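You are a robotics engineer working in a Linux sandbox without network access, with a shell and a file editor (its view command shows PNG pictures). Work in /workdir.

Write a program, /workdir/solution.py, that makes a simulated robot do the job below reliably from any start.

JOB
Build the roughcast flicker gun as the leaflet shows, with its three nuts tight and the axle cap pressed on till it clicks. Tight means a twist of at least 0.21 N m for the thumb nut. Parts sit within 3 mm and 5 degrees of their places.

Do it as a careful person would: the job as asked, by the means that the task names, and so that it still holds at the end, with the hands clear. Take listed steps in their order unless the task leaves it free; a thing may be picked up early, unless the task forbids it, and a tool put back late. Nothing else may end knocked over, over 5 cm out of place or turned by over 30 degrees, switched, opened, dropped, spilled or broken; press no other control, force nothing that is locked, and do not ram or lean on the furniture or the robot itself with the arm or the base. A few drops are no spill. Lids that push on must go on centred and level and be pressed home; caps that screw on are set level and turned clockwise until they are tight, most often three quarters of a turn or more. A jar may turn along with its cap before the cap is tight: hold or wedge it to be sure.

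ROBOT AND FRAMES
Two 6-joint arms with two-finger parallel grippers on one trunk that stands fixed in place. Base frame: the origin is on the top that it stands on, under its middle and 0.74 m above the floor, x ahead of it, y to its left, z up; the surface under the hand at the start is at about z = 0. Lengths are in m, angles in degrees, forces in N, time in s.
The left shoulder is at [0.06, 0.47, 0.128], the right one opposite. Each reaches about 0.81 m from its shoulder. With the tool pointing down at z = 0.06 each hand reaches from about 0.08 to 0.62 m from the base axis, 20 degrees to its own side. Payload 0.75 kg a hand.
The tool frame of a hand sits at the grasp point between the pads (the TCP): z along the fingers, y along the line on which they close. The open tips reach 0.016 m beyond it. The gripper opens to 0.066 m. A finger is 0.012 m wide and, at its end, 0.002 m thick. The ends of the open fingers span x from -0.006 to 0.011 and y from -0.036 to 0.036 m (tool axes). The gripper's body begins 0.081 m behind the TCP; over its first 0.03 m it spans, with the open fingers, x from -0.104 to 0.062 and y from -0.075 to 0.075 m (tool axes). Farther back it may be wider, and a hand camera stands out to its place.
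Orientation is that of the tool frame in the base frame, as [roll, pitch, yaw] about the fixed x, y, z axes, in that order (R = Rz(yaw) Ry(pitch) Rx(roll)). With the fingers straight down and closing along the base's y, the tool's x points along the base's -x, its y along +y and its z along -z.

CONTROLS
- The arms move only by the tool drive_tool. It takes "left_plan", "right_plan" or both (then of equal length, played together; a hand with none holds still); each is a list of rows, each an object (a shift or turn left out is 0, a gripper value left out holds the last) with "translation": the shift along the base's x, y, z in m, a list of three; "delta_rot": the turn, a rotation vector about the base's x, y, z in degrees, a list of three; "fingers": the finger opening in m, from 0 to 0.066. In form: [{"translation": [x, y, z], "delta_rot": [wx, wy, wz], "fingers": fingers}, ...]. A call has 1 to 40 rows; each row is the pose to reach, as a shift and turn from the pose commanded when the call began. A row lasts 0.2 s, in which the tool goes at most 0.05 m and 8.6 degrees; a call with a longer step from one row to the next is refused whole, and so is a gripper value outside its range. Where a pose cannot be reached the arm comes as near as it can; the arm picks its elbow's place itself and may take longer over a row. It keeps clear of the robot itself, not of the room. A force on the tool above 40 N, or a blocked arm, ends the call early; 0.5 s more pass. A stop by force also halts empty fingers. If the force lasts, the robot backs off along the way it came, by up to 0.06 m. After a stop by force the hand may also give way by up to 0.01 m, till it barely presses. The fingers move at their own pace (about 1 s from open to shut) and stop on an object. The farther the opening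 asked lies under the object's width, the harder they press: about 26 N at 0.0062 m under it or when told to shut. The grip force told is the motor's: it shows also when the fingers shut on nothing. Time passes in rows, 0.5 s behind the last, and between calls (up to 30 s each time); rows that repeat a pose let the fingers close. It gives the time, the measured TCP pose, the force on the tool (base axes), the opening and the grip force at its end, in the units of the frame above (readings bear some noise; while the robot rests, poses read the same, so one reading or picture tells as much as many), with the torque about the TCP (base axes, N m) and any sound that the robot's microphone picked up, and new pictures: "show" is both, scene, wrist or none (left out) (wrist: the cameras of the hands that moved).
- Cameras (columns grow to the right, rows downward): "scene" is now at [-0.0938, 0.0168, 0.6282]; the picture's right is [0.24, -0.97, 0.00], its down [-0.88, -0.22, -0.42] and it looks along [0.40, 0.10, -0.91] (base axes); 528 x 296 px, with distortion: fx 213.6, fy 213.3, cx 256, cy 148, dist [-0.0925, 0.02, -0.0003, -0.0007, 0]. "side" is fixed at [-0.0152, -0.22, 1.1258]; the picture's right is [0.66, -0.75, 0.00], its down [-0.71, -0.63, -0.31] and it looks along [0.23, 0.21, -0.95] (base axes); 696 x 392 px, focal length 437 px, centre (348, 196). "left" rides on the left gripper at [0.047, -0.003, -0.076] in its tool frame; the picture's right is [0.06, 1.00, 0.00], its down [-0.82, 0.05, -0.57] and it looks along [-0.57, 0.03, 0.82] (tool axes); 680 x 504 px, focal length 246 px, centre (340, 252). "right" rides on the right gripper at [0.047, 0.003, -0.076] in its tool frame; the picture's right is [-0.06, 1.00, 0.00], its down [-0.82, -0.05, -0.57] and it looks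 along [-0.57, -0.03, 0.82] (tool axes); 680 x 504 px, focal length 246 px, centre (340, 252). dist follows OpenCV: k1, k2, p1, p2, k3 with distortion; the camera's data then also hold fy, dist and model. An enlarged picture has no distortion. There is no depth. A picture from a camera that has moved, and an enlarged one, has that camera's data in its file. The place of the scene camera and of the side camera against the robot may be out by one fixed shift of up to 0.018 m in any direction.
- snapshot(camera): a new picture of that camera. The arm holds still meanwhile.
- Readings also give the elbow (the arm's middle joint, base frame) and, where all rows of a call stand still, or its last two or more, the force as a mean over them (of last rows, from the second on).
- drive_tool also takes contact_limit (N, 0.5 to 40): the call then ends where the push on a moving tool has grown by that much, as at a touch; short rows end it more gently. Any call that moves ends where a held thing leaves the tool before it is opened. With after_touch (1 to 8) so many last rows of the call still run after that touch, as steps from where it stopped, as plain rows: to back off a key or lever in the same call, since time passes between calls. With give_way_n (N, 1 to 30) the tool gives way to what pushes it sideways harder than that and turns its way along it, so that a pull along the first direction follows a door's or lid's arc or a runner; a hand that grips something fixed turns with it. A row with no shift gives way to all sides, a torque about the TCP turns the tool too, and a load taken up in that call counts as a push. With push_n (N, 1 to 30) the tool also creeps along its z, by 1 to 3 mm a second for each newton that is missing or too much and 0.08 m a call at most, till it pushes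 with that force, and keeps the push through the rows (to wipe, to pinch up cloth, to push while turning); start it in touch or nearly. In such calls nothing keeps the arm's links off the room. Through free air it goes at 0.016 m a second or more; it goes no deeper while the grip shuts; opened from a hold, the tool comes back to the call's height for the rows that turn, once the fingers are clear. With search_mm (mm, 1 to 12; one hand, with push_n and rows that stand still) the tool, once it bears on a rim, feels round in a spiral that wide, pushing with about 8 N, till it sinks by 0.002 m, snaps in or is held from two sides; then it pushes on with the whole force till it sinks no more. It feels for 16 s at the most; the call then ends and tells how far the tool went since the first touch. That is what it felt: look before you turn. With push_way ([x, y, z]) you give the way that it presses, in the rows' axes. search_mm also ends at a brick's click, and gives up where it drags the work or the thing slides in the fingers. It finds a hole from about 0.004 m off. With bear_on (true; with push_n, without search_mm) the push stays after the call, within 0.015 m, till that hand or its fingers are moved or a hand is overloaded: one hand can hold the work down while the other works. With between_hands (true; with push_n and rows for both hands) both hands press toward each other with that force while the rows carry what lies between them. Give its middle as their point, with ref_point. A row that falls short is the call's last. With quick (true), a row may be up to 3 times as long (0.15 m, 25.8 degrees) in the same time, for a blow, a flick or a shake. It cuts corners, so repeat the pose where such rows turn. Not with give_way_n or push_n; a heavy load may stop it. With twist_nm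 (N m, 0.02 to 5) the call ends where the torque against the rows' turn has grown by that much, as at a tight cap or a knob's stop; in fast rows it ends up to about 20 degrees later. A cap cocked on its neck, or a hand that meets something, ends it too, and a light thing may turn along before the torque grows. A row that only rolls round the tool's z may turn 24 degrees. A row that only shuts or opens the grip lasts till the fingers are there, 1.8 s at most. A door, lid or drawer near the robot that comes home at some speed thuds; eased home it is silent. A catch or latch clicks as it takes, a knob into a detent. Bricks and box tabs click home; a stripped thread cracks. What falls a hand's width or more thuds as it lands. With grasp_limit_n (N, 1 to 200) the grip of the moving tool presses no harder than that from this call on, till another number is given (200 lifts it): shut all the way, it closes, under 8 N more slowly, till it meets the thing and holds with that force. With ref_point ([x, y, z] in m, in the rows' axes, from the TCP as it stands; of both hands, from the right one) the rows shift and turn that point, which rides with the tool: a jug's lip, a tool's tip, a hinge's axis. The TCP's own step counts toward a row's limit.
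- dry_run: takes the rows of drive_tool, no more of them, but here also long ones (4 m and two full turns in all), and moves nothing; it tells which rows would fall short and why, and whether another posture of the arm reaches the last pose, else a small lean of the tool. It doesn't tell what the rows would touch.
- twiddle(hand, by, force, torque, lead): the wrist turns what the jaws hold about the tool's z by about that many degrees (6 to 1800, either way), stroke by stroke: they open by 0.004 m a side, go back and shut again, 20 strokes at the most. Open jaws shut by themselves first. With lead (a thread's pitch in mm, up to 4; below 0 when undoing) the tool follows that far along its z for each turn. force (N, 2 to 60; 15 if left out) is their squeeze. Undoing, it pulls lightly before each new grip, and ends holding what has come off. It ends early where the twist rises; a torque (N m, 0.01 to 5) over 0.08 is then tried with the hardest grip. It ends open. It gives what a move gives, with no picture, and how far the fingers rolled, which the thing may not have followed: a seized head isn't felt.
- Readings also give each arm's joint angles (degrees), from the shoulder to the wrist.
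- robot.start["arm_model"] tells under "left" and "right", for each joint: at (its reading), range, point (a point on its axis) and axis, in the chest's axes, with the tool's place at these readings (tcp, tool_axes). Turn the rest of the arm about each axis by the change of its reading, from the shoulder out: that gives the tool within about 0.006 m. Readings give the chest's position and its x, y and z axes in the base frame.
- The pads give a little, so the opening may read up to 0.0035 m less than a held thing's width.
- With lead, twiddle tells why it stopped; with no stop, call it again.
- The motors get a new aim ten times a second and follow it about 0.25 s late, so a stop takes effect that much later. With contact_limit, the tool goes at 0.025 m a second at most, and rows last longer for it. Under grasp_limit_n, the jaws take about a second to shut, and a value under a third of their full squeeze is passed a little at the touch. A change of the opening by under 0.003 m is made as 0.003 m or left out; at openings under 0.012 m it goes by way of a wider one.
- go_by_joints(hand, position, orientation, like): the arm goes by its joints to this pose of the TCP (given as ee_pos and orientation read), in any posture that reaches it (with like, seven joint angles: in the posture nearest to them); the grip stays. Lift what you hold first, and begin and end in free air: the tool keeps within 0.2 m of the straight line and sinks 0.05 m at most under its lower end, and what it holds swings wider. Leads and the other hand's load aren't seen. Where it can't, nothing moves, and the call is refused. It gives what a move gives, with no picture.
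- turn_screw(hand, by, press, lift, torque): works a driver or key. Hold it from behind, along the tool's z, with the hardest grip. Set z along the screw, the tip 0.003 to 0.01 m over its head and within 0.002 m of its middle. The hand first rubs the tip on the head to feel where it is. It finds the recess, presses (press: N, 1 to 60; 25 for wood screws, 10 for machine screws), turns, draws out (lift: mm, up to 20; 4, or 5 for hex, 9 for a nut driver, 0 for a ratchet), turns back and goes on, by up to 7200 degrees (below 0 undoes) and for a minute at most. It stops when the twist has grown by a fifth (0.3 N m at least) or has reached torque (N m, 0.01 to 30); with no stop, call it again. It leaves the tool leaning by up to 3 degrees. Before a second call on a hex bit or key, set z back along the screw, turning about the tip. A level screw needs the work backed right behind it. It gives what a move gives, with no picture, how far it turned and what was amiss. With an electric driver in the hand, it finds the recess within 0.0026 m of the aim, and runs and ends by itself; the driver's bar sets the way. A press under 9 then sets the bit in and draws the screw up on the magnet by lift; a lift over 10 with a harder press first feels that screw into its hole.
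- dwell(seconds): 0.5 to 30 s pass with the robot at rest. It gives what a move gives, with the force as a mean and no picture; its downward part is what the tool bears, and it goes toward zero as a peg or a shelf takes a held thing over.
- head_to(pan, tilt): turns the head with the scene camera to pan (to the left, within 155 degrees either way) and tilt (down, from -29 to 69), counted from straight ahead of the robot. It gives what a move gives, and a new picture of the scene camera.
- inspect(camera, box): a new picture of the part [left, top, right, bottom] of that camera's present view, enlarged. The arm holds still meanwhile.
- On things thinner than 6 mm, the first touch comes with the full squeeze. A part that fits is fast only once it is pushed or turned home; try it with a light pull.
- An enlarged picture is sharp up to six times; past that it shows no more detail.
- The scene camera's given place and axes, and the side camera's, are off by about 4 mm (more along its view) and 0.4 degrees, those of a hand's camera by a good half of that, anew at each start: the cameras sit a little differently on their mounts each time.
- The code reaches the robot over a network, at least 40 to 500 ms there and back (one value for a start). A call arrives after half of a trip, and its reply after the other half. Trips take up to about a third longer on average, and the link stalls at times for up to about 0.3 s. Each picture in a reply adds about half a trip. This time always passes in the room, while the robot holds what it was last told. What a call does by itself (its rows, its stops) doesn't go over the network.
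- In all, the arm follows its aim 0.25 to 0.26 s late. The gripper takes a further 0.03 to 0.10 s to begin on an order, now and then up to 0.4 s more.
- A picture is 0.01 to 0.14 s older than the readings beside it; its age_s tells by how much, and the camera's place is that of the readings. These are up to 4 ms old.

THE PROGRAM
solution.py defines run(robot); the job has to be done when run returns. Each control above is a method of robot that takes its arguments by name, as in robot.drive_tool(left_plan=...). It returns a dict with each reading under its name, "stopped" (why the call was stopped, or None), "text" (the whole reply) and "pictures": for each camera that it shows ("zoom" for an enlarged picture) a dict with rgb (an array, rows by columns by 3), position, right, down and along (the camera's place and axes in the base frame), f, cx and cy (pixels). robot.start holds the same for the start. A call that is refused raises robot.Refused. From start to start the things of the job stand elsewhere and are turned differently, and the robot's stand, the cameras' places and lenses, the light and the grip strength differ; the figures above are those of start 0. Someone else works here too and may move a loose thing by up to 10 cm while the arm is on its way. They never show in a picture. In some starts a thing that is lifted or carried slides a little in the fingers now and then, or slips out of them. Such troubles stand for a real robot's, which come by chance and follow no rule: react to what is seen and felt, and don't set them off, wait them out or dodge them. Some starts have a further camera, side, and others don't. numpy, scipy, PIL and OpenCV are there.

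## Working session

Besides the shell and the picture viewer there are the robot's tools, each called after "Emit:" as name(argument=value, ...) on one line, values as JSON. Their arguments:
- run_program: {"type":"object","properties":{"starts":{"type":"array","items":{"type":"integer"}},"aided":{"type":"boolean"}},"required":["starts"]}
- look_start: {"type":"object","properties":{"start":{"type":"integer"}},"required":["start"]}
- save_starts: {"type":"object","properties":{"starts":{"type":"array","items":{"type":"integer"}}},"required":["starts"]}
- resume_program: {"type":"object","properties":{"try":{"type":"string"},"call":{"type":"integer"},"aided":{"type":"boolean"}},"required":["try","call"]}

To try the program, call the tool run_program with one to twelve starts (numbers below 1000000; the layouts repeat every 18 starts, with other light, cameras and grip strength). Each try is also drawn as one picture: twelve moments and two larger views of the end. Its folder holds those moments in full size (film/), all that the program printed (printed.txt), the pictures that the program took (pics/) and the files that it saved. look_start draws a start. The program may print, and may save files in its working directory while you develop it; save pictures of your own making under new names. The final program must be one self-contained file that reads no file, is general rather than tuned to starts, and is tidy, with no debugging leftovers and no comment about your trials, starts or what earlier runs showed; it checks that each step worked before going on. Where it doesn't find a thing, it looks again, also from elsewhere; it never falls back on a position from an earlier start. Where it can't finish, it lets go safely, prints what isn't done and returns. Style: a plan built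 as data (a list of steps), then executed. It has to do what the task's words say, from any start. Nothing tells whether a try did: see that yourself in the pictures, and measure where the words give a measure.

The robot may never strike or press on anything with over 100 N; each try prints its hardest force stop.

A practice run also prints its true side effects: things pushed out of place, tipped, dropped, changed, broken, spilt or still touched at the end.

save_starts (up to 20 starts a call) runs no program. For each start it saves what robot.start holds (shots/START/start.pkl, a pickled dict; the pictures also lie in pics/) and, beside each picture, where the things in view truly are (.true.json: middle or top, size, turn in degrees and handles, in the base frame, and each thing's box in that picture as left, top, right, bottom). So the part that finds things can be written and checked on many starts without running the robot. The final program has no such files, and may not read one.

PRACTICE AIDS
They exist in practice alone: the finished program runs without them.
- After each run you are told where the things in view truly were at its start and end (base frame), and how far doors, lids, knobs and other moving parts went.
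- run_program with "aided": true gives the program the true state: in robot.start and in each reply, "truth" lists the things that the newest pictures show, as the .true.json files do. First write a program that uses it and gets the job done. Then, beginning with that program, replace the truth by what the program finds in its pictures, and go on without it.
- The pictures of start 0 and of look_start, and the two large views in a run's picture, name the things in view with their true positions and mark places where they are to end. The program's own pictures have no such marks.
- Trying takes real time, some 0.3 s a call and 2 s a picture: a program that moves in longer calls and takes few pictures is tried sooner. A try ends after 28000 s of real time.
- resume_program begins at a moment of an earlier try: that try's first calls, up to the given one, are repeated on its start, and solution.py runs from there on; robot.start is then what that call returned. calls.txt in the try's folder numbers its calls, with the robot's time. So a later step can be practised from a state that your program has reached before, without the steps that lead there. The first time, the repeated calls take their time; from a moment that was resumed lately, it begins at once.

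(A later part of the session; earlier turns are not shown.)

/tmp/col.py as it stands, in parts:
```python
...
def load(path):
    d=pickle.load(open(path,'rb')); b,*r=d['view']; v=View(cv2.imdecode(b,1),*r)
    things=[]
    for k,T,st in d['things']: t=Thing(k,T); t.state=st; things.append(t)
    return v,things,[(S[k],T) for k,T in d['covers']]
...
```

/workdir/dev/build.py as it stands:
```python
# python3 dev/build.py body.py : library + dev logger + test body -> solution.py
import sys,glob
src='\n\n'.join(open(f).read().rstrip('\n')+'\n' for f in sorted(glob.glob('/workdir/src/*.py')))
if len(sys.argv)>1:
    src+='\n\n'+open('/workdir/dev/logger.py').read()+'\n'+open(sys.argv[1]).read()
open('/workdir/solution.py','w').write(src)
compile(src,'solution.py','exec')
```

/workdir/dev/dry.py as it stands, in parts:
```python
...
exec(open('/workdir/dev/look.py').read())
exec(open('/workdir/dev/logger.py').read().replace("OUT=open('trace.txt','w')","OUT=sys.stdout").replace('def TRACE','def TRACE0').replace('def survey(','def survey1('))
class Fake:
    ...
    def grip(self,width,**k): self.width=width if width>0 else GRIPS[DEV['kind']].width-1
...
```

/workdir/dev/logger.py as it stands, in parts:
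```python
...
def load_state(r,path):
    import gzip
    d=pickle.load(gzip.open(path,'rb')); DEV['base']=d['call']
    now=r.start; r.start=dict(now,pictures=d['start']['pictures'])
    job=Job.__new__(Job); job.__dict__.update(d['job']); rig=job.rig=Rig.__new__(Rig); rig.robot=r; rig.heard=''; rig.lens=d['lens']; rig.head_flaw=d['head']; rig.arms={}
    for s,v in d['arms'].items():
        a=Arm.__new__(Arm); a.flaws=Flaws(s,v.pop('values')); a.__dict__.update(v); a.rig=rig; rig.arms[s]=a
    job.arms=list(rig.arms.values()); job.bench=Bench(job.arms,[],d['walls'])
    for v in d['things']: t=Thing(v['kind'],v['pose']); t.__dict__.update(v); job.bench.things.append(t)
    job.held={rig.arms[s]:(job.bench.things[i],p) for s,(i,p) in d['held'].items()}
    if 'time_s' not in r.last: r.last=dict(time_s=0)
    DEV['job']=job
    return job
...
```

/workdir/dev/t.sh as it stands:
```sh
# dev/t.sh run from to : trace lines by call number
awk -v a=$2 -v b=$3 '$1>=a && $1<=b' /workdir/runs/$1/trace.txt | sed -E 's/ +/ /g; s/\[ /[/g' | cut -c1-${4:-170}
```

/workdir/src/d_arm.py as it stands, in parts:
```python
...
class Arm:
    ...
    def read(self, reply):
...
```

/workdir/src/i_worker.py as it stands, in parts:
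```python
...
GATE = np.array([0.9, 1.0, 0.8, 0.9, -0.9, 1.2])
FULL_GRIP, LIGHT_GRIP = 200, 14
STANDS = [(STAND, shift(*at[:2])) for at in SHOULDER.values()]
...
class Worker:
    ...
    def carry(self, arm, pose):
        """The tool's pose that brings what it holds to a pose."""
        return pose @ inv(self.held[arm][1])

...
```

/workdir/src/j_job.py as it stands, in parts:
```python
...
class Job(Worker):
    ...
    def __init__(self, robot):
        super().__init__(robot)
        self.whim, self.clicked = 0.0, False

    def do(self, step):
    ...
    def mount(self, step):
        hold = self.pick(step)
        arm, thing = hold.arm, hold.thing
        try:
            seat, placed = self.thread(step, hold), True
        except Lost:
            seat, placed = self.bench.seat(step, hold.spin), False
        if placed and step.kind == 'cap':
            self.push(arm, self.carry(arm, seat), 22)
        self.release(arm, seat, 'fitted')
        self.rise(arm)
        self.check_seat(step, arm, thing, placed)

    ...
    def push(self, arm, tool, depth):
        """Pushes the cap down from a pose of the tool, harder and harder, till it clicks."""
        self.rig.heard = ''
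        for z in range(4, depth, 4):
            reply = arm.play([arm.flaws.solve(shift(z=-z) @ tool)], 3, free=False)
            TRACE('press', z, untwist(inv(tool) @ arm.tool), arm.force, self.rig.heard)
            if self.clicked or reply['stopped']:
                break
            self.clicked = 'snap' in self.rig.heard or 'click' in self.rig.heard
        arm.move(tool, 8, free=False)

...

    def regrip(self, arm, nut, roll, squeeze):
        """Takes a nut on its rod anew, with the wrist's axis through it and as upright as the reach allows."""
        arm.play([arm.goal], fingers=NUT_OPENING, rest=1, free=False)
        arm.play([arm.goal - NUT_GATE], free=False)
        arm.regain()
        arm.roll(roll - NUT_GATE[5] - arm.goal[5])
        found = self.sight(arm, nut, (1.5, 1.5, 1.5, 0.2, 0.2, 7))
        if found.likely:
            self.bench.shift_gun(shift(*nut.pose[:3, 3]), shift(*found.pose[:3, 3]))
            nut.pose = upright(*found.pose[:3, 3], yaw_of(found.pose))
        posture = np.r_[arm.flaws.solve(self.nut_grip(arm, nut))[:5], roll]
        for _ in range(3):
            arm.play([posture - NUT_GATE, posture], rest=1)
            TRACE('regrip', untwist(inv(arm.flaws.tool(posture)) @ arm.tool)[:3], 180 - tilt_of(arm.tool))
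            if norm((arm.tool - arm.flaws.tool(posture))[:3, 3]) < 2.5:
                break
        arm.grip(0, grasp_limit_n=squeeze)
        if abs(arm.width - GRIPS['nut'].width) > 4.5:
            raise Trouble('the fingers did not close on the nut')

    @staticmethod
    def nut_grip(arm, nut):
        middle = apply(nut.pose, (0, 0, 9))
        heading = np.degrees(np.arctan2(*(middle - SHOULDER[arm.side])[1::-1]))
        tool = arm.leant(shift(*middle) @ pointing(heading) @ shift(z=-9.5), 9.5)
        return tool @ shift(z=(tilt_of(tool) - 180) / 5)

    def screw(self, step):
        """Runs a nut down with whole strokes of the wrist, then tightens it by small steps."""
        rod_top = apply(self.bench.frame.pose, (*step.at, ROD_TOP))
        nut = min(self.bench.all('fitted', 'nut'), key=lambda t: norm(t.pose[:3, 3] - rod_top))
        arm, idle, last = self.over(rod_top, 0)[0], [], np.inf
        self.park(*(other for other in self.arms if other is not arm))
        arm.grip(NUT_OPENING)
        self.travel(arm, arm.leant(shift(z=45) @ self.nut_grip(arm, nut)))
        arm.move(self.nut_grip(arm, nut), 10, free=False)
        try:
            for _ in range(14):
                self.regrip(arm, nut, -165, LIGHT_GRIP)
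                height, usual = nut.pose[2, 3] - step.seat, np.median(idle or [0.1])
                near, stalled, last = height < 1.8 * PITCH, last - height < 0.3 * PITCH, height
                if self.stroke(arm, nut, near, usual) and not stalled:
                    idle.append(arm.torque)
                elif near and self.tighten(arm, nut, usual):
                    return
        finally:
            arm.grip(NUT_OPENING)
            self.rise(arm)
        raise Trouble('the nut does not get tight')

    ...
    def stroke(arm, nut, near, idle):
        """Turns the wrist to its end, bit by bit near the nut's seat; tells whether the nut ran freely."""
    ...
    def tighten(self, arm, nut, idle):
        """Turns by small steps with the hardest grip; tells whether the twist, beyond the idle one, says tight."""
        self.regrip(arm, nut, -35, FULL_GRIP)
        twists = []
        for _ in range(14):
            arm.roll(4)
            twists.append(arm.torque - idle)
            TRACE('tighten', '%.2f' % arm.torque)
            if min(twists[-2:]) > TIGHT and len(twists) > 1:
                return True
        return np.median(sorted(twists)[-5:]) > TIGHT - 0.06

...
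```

```bash
cd /workdir && for s in 30 32 33 34 35 44; do echo "== $s"; awk '/STATE s19/{f=1} f' runs/035_start$s/trace.txt | grep -E "plate|crank|peck|down|above|shaft" | head -16 | sed -E 's/ +/ /g; s/\[ /[/g' | cut -c1-120 | tail -n +6; done | head -60
```

```text
== 30
744 1118s sight#121 shaft <316.3 140.8 2.5 y-93.5 t0.8> d [3.3 0. 1.1 0.1 -0.1 8.4] m 0.55/0.43 seen 0.30
746 1122s above [-1.56 0.54 3.4 -0.08 0.22 0.01]
747 1123s peck [-0.46 0.05 -6.57 -0.04 0.01 -0.11] [-0.2 -1. 1. ]
748 1124s down [-0.15 -0.08 -0.25 0.28 -0.24 0.57] [-1. -0.2 4.3] None
752 1127s sight#122 crank <319.0 139.5 140.6 y-94.2 t2.6> d [1.2 0.6 -2.4 0.2 2.6 3. ] m 0.56/0.47 seen 0.75
752 1127s seated crank (4.90 3.04) 1.03
764 1148s sight#125 plate <319.0 141.4 116.6 y-97.3 t0.0> d [-3. 0.5 -0.4 -0. -0. 0. ] m 0.77/0.74 seen 0.68
770 1163s above [1.47 -0.87 12.87 0.16 0.33 -0.24]
771 1164s peck [-0.06 -0.79 1.09 0.07 0.75 -0.24] [3.6 7.2 1.8]
772 1166s peck [0.27 -1.25 -1.71 0.41 0.3 0.11] [0.4 -0.4 -0.4]
774 1169s above [-0.08 -1.19 5.36 0. 0.08 -0.13]
== 32
861 1676s sight#134 shaft <366.8 34.8 2.7 y-102.1 t0.1> d [0.7 1.1 0.1 0. 0.2 -1.5] m 0.55/0.49 seen 0.25
863 1682s above [0. -0.13 8.58 0.4 -0.2 0.09]
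864 1684s peck [-0.14 0.03 -4.19 0.25 -0.06 0.07] [5.3 -8.6 1.7]
865 1685s down [-0.05 0.45 2.02 0.11 -0.17 0.24] [5.3 -7.8 1.6] None
869 1688s sight#135 crank <366.4 35.0 144.1 y-101.6 t5.3> d [-0.3 -0.1 1.1 -2.1 4.9 0.2] m 0.72/0.71 seen 0.54
869 1688s seated crank (2.59 5.34) 1.43
881 1709s sight#138 plate <365.4 34.0 116.7 y-101.8 t0.0> d [-1.3 -1.1 -0.3 -0. -0. -0. ] m 0.77/0.73 seen 0.65
887 1724s above [0.06 1.1 6.94 0.16 0.07 0.04]
888 1726s peck [0.01 0.68 -6.6 0.04 -0.18 0.08] [6.7 9. 2. ]
889 1727s down [-0.35 0.46 0.96 0.12 0.26 0.05] [6.1 9.4 4. ] None
== 33
797 1488s sight#128 shaft <339.2 40.6 2.4 y-75.7 t0.1> d [1.4 -0.2 0.3 0. -0. 1.7] m 0.59/0.54 seen 0.29
799 1494s above [-1.09 -1.57 4.91 -0.04 -0.06 -0.11]
800 1495s peck [-0.26 -0.43 -1.65 0.02 -0.28 0.06] [4.1 -6.6 1.1]
801 1497s peck [-0.77 0.08 -5.84 0.23 -0.2 0.15] [2.1 -2.6 -2.7]
802 1499s down [-1.04 0.54 -0.22 0.34 0.08 0.35] [0.4 -2. 5.3] None
806 1502s sight#129 crank <339.4 41.8 144.0 y-77.2 t4.6> d [-0.9 0.5 1. 0.8 4.6 0.3] m 0.72/0.65 seen 0.53
806 1502s seated crank (1.90 4.64) 1.37
818 1526s sight#132 plate <338.9 40.8 117.0 y-77.6 t0.0> d [-1.4 0. 0. -0. -0. -0.1] m 0.79/0.74 seen 0.60
824 1539s above [-1.4 -1.8 11.52 0.17 -0.34 -0.18]
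825 1540s peck [-0.02 0.12 -3.84 0.23 -0.47 -0.19] [5.5 9.4 2.7]
826 1542s down [-0.09 0.12 1.56 0.23 -0.47 -0.18] [6.9 9.6 3.2] None
== 34
841 1380s sight#129 shaft <322.5 19.3 3.6 y-83.6 t0.1> d [1.8 -0.2 -0. 0. 0. 0.9] m 0.61/0.55 seen 0.25
843 1385s above [-1.88 -1.23 4.91 0.02 -0.21 0.28]
844 1386s peck [-0.71 -0.98 -5.66 0.22 0.08 0.11] [6.6 9. 2.4]
845 1387s down [-0.51 -0.55 2.14 0.1 0.14 0.03] [4.9 7.1 0.8] None
849 1390s sight#130 crank <322.2 20.3 144.3 y-83.0 t1.9> d [-1.1 0.1 1.3 1.1 1.5 0.6] m 0.57/0.42 seen 0.74
849 1390s seated crank (0.66 1.87) 0.99
860 1415s sight#133 plate <322.9 19.1 116.8 y-83.6 t0.0> d [-1.8 0.4 -0.2 -0. -0. -0. ] m 0.76/0.74 seen 0.66
866 1427s above [-0.38 0.38 4.72 0.16 -0.12 -0.28]
867 1429s peck [-0.54 0.15 -3.85 0.18 -0.42 -0.35] [5.2 9.1 3.1]
868 1430s down [-0.2 0.15 1.16 0.08 -0.43 -0.36] [5.4 10.7 4.4] None
== 35
804 1571s sight#127 shaft <331.4 37.1 2.8 y-93.3 t0.1> d [2. -0.5 0.6 0. -0.1 -0.6] m 0.63/0.58 seen 0.24
806 1576s above [-1.53 3.18 9.19 0.45 -0.13 0.04]
807 1578s peck [-0.99 3.52 -0.61 0.64 -0.37 0.04] [5.8 -6.2 5.3]
808 1580s peck [-1.18 3.17 -0.75 0.36 -0.55 0.65] [0. -1.8 2. ]
810 1584s above [0.8 1.26 4.39 -0.02 0.14 -0.2 ]
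811 1585s peck [-0.17 0.57 -5.71 -0.2 -0. 0.04] [4.9 -7. 2.2]
812 1587s down [-0.24 1. -0.19 0.05 -0.17 -0.08] [4.8 -7.1 1.9] None
816 1590s sight#128 crank <332.1 37.6 144.1 y-92.8 t5.2> d [-0.6 0.4 1.1 0.9 5.1 -0.1] m 0.66/0.56 seen 0.75
816 1590s seated crank (2.30 5.16) 1.22
828 1614s sight#131 plate <332.0 37.0 116.9 y-92.7 t0.0> d [-1.8 0.5 -0.1 -0. -0. -0. ] m 0.76/0.71 seen 0.66
834 1629s above [-1.35 0.12 7.86 -0.39 0.6 -0.15]
== 44
776 1410s sight#125 shaft <352.5 32.1 3.3 y-85.7 t0.5> d [2.3 -1.5 0.3 -0.2 -0.1 0.1] m 0.52/0.47 seen 0.23
```

```bash
cd /workdir && cat > dev/end.py <<'E'
import pickle,sys
for run in sys.argv[1:]:
    start,log=pickle.load(open(run+'/log.pkl','rb'))
    last={}
    for i,(n,tag,kw,r,t) in enumerate(log):
        seen={}
        for th in r.get('truth') or []: seen.setdefault(th['name'],[]).append(th)
        for k,v in seen.items(): last[k]=(i,v)
    print(run[-11:],len(log),' '.join('%s@%d %s'%(k.split()[-1],i,[(round(t['centre'][2]*1000),t['yaw'],t.get('tilt')) for t in v]) for k,(i,v) in last.items() if any(w in k for w in('crank','frame','cap','plate'))))
E
python3 dev/end.py runs/035_start3[02345] runs/035_start44 runs/031_start*
```

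```text
035_start30 802 frame@801 [(85, -97.0, 0)] plate@801 [(130, -97.0, 0)] crank@801 [(168, -93.0, 2)]
035_start32 912 frame@911 [(85, -102.0, 0)] plate@911 [(130, -102.0, 0)] crank@911 [(167, -102.0, 2)]
035_start33 849 frame@848 [(85, -78.0, 0)] plate@848 [(130, -78.0, 0)] crank@848 [(167, -77.0, 2)]
035_start34 879 frame@878 [(85, -84.0, 0)] plate@878 [(130, -84.0, 0)] crank@878 [(167, -84.0, 2)]
035_start35 848 frame@847 [(85, -93.0, 0)] plate@847 [(130, -93.0, 0)] crank@847 [(167, -93.0, 2)]
035_start44 1041 frame@1040 [(85, -87.0, 0)] plate@1040 [(130, -87.0, 0)] crank@1040 [(167, -86.0, 2)]
031_start24 1173 frame@1172 [(85, -84.0, 0)] plate@1172 [(130, -84.0, 0)] crank@1172 [(25, -82.0, 0)]
031_start25 899 frame@898 [(85, -91.0, 0)] plate@898 [(130, -91.0, 0)] crank@898 [(167, -89.0, 2)]
031_start26 333 frame@332 [(85, -93.0, 0)] plate@332 [(13, -88.0, 0)] crank@332 [(25, -95.0, 0)]
031_start27 1000 frame@999 [(85, -85.0, 0)] plate@999 [(130, -85.0, 0)] crank@999 [(167, -84.0, 2)]
031_start28 829 frame@828 [(85, -81.0, 0)] plate@828 [(130, -81.0, 0)] crank@828 [(168, -80.0, 2)]
031_start29 858 frame@857 [(85, -74.0, 0)] plate@857 [(130, -74.0, 0)] crank@857 [(168, -74.0, 2)]
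```

```bash
cd /workdir && python3 - <<'E'
p='src/j_job.py'; s=open(p).read()
def rep(a,b):
    global s
    assert s.count(a)==1,a
    s=s.replace(a,b)
rep('''        self.whim, self.clicked = 0.0, False
''','''        self.whim = 0.0

    @property
    def clicked(self):
        return 'snap' in self.rig.heard or 'click' in self.rig.heard
''')
rep('''        arm, thing = hold.arm, hold.thing
        try:
''','''        arm, thing, self.rig.heard = hold.arm, hold.thing, ''
        try:
''')
rep("self.push(arm, self.carry(arm, seat), 22)","self.push(arm, self.carry(arm, seat), 33)")
rep('''        self.rig.heard = ''
        for z in range(4, depth, 4):
            reply =''','''        for z in range(4, depth, 4):
            last = self.clicked
            reply =''')
rep('''            if self.clicked or reply['stopped']:
                break
            self.clicked = 'snap' in self.rig.heard or 'click' in self.rig.heard
''','''            if last or reply['stopped']:
                break
''')
rep('''    def regrip(self, arm, nut, roll, squeeze):
        """Takes a nut on its rod anew, with the wrist's axis through it and as upright as the reach allows."""
''','''    def straddle(self, arm, nut, roll):
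        """Sets the open fingers round a nut on its rod, the wrist's axis through it and as upright as the reach allows."""
''')
rep('''                break
        arm.grip(0, grasp_limit_n=squeeze)
''','''                break

    @staticmethod
    def clasp(arm, squeeze):
        arm.grip(0, grasp_limit_n=squeeze)
''')
rep('''                self.regrip(arm, nut, -165, LIGHT_GRIP)
''','''                self.straddle(arm, nut, -165)
''')
rep('''                if self.stroke(arm, nut, near, usual) and''','''                self.clasp(arm, FIRM_GRIP if near else LIGHT_GRIP)
                if self.stroke(arm, nut, near, usual) and''')
rep('''        self.regrip(arm, nut, -35, FULL_GRIP)
''','''        self.straddle(arm, nut, -35)
        self.clasp(arm, FULL_GRIP)
''')
open(p,'w').write(s)
p='src/i_worker.py'; s=open(p).read()
rep("FULL_GRIP, LIGHT_GRIP = 200, 14","FULL_GRIP, FIRM_GRIP, LIGHT_GRIP = 200, 23, 14")
open(p,'w').write(s)
p='dev/logger.py'; s=open(p).read()
rep("job.__dict__.update(d['job']);","d['job'].pop('clicked',0); job.__dict__.update(d['job']);")
open(p,'w').write(s)
E
python3 - <<'E'
import pickle,glob,collections
c=collections.Counter()
for f in glob.glob('/workdir/runs/03[15]_start*/log.pkl'):
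    for n,tag,kw,r,t in pickle.load(open(f,'rb'))[1]:
        if r.get('heard'): c[str(r['heard'])]+=1
print(c)
E
cat dev/full.py; cat dev/dry.py | head -60; cat /tmp/t9.py
```

```text
Counter({'snap': 10})
def go(r): steps(Job(r))
# kinematic stand-in for the robot: planning only
exec(open('/workdir/dev/look.py').read())
exec(open('/workdir/dev/logger.py').read().replace("OUT=open('trace.txt','w')","OUT=sys.stdout").replace('def TRACE','def TRACE0').replace('def survey(','def survey1('))
class Fake:
    start={}; last={'time_s':0}; log=[]
def offline(path):
    r=Fake(); job=load_state(r,path); return job
def dry():
    def play(self,path,*a,fingers=None,**k):
        for q in path:
            if np.isnan(q).any(): raise Trouble('unreachable')
            if not ((q>JOINT_LOW)&(q<JOINT_HIGH)).all(): raise Trouble('limits %s'%q)
        if fingers: self.width=fingers
        self.q=self.goal=q; return {'stopped':None}
    def grip(self,width,**k): self.width=width if width>0 else GRIPS[DEV['kind']].width-1
    def roll(self,angle,*a,**k):
        self.q=self.goal=self.goal+(0,0,0,0,0,angle); self.torque=0.1+0.4*(angle==4)
        return {'stopped':'twist_nm' in k}
    Arm.play=play; Arm.regain=lambda s:None; Arm.grip=grip; Arm.look=lambda s,p=None:1; Arm.roll=roll
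    def sight(s,arm,thing,*a,**k):
        s.covers(arm); DEV['kind']=thing.kind if thing.kind in GRIPS else DEV.get('kind')
        if thing.kind=='nut' and thing.state=='fitted': thing.pose[2,3]=121
        return Fit(thing.pose,1,1,1,np.zeros(6))
    Worker.sight=sight; Worker.locate_gun=lambda *a:None; Worker.look_around=lambda s:None
src=open('/tmp/t6.py').read().replace("job.do(step)","getattr(job,step.action)(step)").replace("except Trouble as e: out.append('FAILED %s'%e)","except Trouble as e: out.append('FAILED %s'%e); traceback.print_exc()")
exec(src)
```

```bash
cd /workdir && echo "def go(r): steps(load_state(r,'/workdir/runs/035_start31/state_s9.pkl'),10,11)" > /tmp/body.py && python3 dev/build.py /tmp/body.py
```

```text
(no output)
```

Emit:
resume_program(try="035_start31", call=306, aided=true)

```text
start 31: the program ran to its end; ended at 806 s after 86 calls; force stops 0; side effects: none; picture: runs/037_start31/film.png
truly, at the start (base frame, m): flicker gun frame middle [0.372, 0.039, 0.085], turned -83.0 degrees; square shaft middle [0.315, 0.46, 0.092], turned -90.0 degrees; spring comb wheel middle [0.265, 0.22, 0.009], turned -90.0 degrees; nylon spacer middle [0.425, -0.336, 0.006], turned -157.0 degrees; spring comb wheel middle [0.144, 0.31, 0.009], turned 93.0 degrees; nylon spacer middle [0.283, -0.45, 0.006], turned 89.0 degrees; spring comb wheel middle [0.254, -0.165, 0.009], turned -97.0 degrees; nylon spacer middle [0.395, -0.448, 0.006], turned 103.0 degrees; spring comb wheel middle [0.143, -0.313, 0.009], turned 176.0 degrees; flicker bar middle [0.38, 0.46, 0.07], turned -90.0 degrees; wooden carrying handle middle [0.471, 0.542, 0.029], turned -2.0 degrees; curved hood middle [0.429, -0.206, 0.056], turned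 -87.0 degrees; upper side plate middle [0.424, 0.296, 0.013], turned -92.0 degrees; crank middle [0.584, 0.277, 0.025], turned 142.0 degrees; thumb nut middle [0.229, 0.036, 0.007], turned -89.0 degrees; thumb nut middle [0.141, 0.011, 0.007], turned 33.0 degrees
truly, at the end (base frame, m): flicker gun frame middle [0.372, 0.039, 0.085], turned -83.0 degrees; square shaft middle [0.369, 0.033, 0.082], turned -172.0 degrees; spring comb wheel middle [0.37, 0.033, 0.016], turned -82.0 degrees; nylon spacer middle [0.37, 0.033, 0.031], turned 112.0 degrees; spring comb wheel middle [0.37, 0.034, 0.076], turned -82.0 degrees; nylon spacer middle [0.369, 0.034, 0.091], turned 161.0 degrees; spring comb wheel middle [0.37, 0.034, 0.046], turned -82.0 degrees; nylon spacer middle [0.369, 0.034, 0.061], turned 22.0 degrees; spring comb wheel middle [0.369, 0.034, 0.106], turned -83.0 degrees; flicker bar middle [0.389, -0.024, 0.06], turned -158.0 degrees; wooden carrying handle middle [0.432, 0.127, 0.06], turned -150.0 degrees; curved hood middle [0.429, -0.206, 0.056], turned -87.0 degrees; upper side plate middle [0.424, 0.296, 0.013], turned -92.0 degrees; crank middle [0.137, -0.108, 0.025], turned -128.0 degrees; thumb nut middle [0.229, 0.036, 0.007], turned -89.0 degrees; thumb nut middle [0.141, 0.011, 0.007], turned 33.0 degrees
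DONE
wall 117 cpu 36 calls 86
```

```bash
cd /workdir; d=$(ls -d runs/* | tail -1); echo $d; dev/t.sh $(basename $d) 0 9999 170 | head -70
```

```text
runs/037_start31
308 642s sight#1 frame <372.4 35.9 -0.0 y-82.2 t0.0> d [-0.7 -0.3 -0. 0. -0. -0. ] m 0.83/0.82 seen 0.73
323 642s survey#2 gone new (handle <473.7 605.7 36.8 y-88.3 t103.3>) missing []
323 642s detour handle 10.89 (left 2.94 <240.0 160.0 0.0 y82.8 t0.0>)
327 676s sight#3 handle <470.3 601.8 40.1 y-89.6 t102.0> d [-4.2 -3.5 3. 1. -1.2 -0. ] m 0.68/0.67 seen 1.01
329 681s at grip [-2.5 0.29 2.23] [-2.5 0.29 2.23 -0.03 -0.13 0.06]
330 682s shut 29.90 [-2.14 0.04 2.71 0.12 -0.18 -0.02]
333 684s sight#4 handle <472.7 600.5 93.3 y-89.9 t102.9> d [-0.8 -0. 0.6 0.2 0.9 -0. ] m 0.57/0.55 seen 0.83
333 684s in hand 29.90 [-0.55 -0.05 0.68 0.26 0.87 -0.03]
337 700s sight#5 handle <238.9 161.4 26.4 y82.8 t0.5> d [-0.3 0. -0.8 -0.2 -0.4 -0. ] m 0.70/0.68 seen 0.83
337 700s in hand 29.60 [-0.28 0.01 -0.68 -0.22 -0.38 0. ]
342 710s sight#6 handle <239.3 161.4 0.5 y82.8 t0.0> d [1.2 0.9 0.5 -0. 0. -0. ] m 0.88/0.84 seen 0.23
342 710s == handle left 0.06 <239.3 161.4 0.5 y82.8 t0.0> <1.2 0.7 102.6 y-150.0 t160.0> -165 0.00
346 718s sight#7 handle <239.7 162.1 0.1 y82.8 t0.0> d [0.8 -0.3 -0.4 0. -0. -0. ] m 0.72/0.69 seen 1.00
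348 722s at grip [0.4 0.43 -0.33] [0.4 0.43 -0.33 -0.14 0.14 -0.02]
349 724s shut 27.80 [0.17 0.12 0.3 -0.07 0.04 0.17]
352 726s sight#8 handle <242.8 160.8 52.2 y83.2 t0.9> d [-0.9 -1.8 0.8 -0.8 0.1 0. ] m 0.70/0.67 seen 0.98
352 726s in hand 27.80 [-0.78 -1.69 0.6 -0.76 0.06 0. ]
353 726s sight#9 frame <372.4 35.9 -0.0 y-82.2 t0.0> d [-0. 0. -0. 0. -0. -0.] m 0.83/0.81 seen 0.70
356 734s sight#10 handle <453.6 142.2 159.9 y112.5 t0.5> d [-0. -0.1 0.1 -0. -0. 0. ] m 0.72/0.66 seen 0.99
356 734s in hand 27.80 [0.01 -0.02 -0.06 -0.03 -0.06 -0.01]
357 734s sight#11 frame <372.5 36.0 0.2 y-82.1 t0.0> d [-0.1 0.1 0.2 -0. 0. 0.1] m 0.85/0.75 seen 0.39
359 740s above [0.2 -0.08 10.98 -0.47 0.17 -0.45]
360 741s peck [0.31 -0.78 -5.13 -0.24 -0.04 -0.36] [5.1 -5. 2.2]
361 743s above [0.47 -0.64 5.75 -0.11 -0.08 -0.44]
362 744s peck [-1.08 -1.57 0.57 -0.5 0.74 -0.33] [3.5 -4. 5.1]
363 747s peck [0.08 -0.56 -1.62 -0.38 0.71 0.22] [1.5 -3.4 2. ]
364 752s peck [-0.48 -0.61 -7.76 0.05 0.02 -0.28] [5.9 -4.8 0.6]
365 757s down [-0.43 0.12 0.31 -0.07 0.18 -0.04] [-0.1 0.3 6.3] None
369 761s sight#12 handle <434.4 130.2 4.5 y112.9 t0.2> d [-0.1 0.8 0.5 -0.1 0.1 -0. ] m 0.71/0.65 seen 0.79
369 761s seated handle (1.02 0.16) 1.36
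369 761s STATE s10 369
369 761s == flicker bar left 1.51 <380.3 463.7 14.0 y0.0 t0.0> <-3.3 0.0 116.6 y0.0 t150.0> 15 6.00
373 770s sight#13 bar <380.0 463.2 14.0 y0.0 t0.0> d [-0.3 -0.5 0. -0. -0. 0. ] m 0.88/0.84 seen 1.00
375 774s at grip [0.1 1.75 0.54] [0.1 1.75 0.54 -0.11 0.11 -0.32]
376 776s shut 12.70 [0.87 1.45 0.68 -0.11 0.11 -0.31]
379 778s sight#14 bar <381.1 463.9 65.0 y0.0 t0.9> d [1.7 0.2 0.3 -0.7 -0.8 0. ] m 0.84/0.76 seen 0.95
379 778s in hand 12.70 [1.54 0.22 0.16 -0.7 -0.74 0.01]
380 778s sight#15 frame <372.4 36.0 -0.0 y-82.2 t0.0> d [-0.1 -0.2 -0. 0. -0. -0.1] m 0.83/0.81 seen 0.62
383 789s sight#16 bar <356.0 -24.7 158.6 y-67.6 t0.2> d [0.1 0.2 -0.4 0.1 0.2 -0. ] m 0.75/0.73 seen 0.96
383 789s in hand 12.70 [0.17 0.25 -0.33 0.15 0.22 0. ]
384 789s sight#17 frame <372.3 35.8 0.1 y-82.2 t0.0> d [0.1 -0.1 0.1 -0. 0. 0. ] m 0.86/0.81 seen 0.22
386 794s above [-0.11 0.51 2.24 -0.03 0.56 -0.12]
387 796s peck [-0.06 0.5 -7.75 -0.01 0.06 0.09] [6.7 -9.5 1.3]
388 802s down [0.19 0.22 3.37 -0.15 -0.17 0.21] [0.6 -2.1 2.5] None
392 805s sight#18 bar <392.2 -21.4 4.3 y-67.2 t0.3> d [0.3 -0.3 0.3 -0.2 -0.2 0. ] m 0.78/0.73 seen 0.48
392 805s seated flicker bar (0.39 0.27) 1.50
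392 805s STATE s11 392
```

```bash
cd /workdir && python3 dev/build.py dev/full.py
```

```text
(no output)
```

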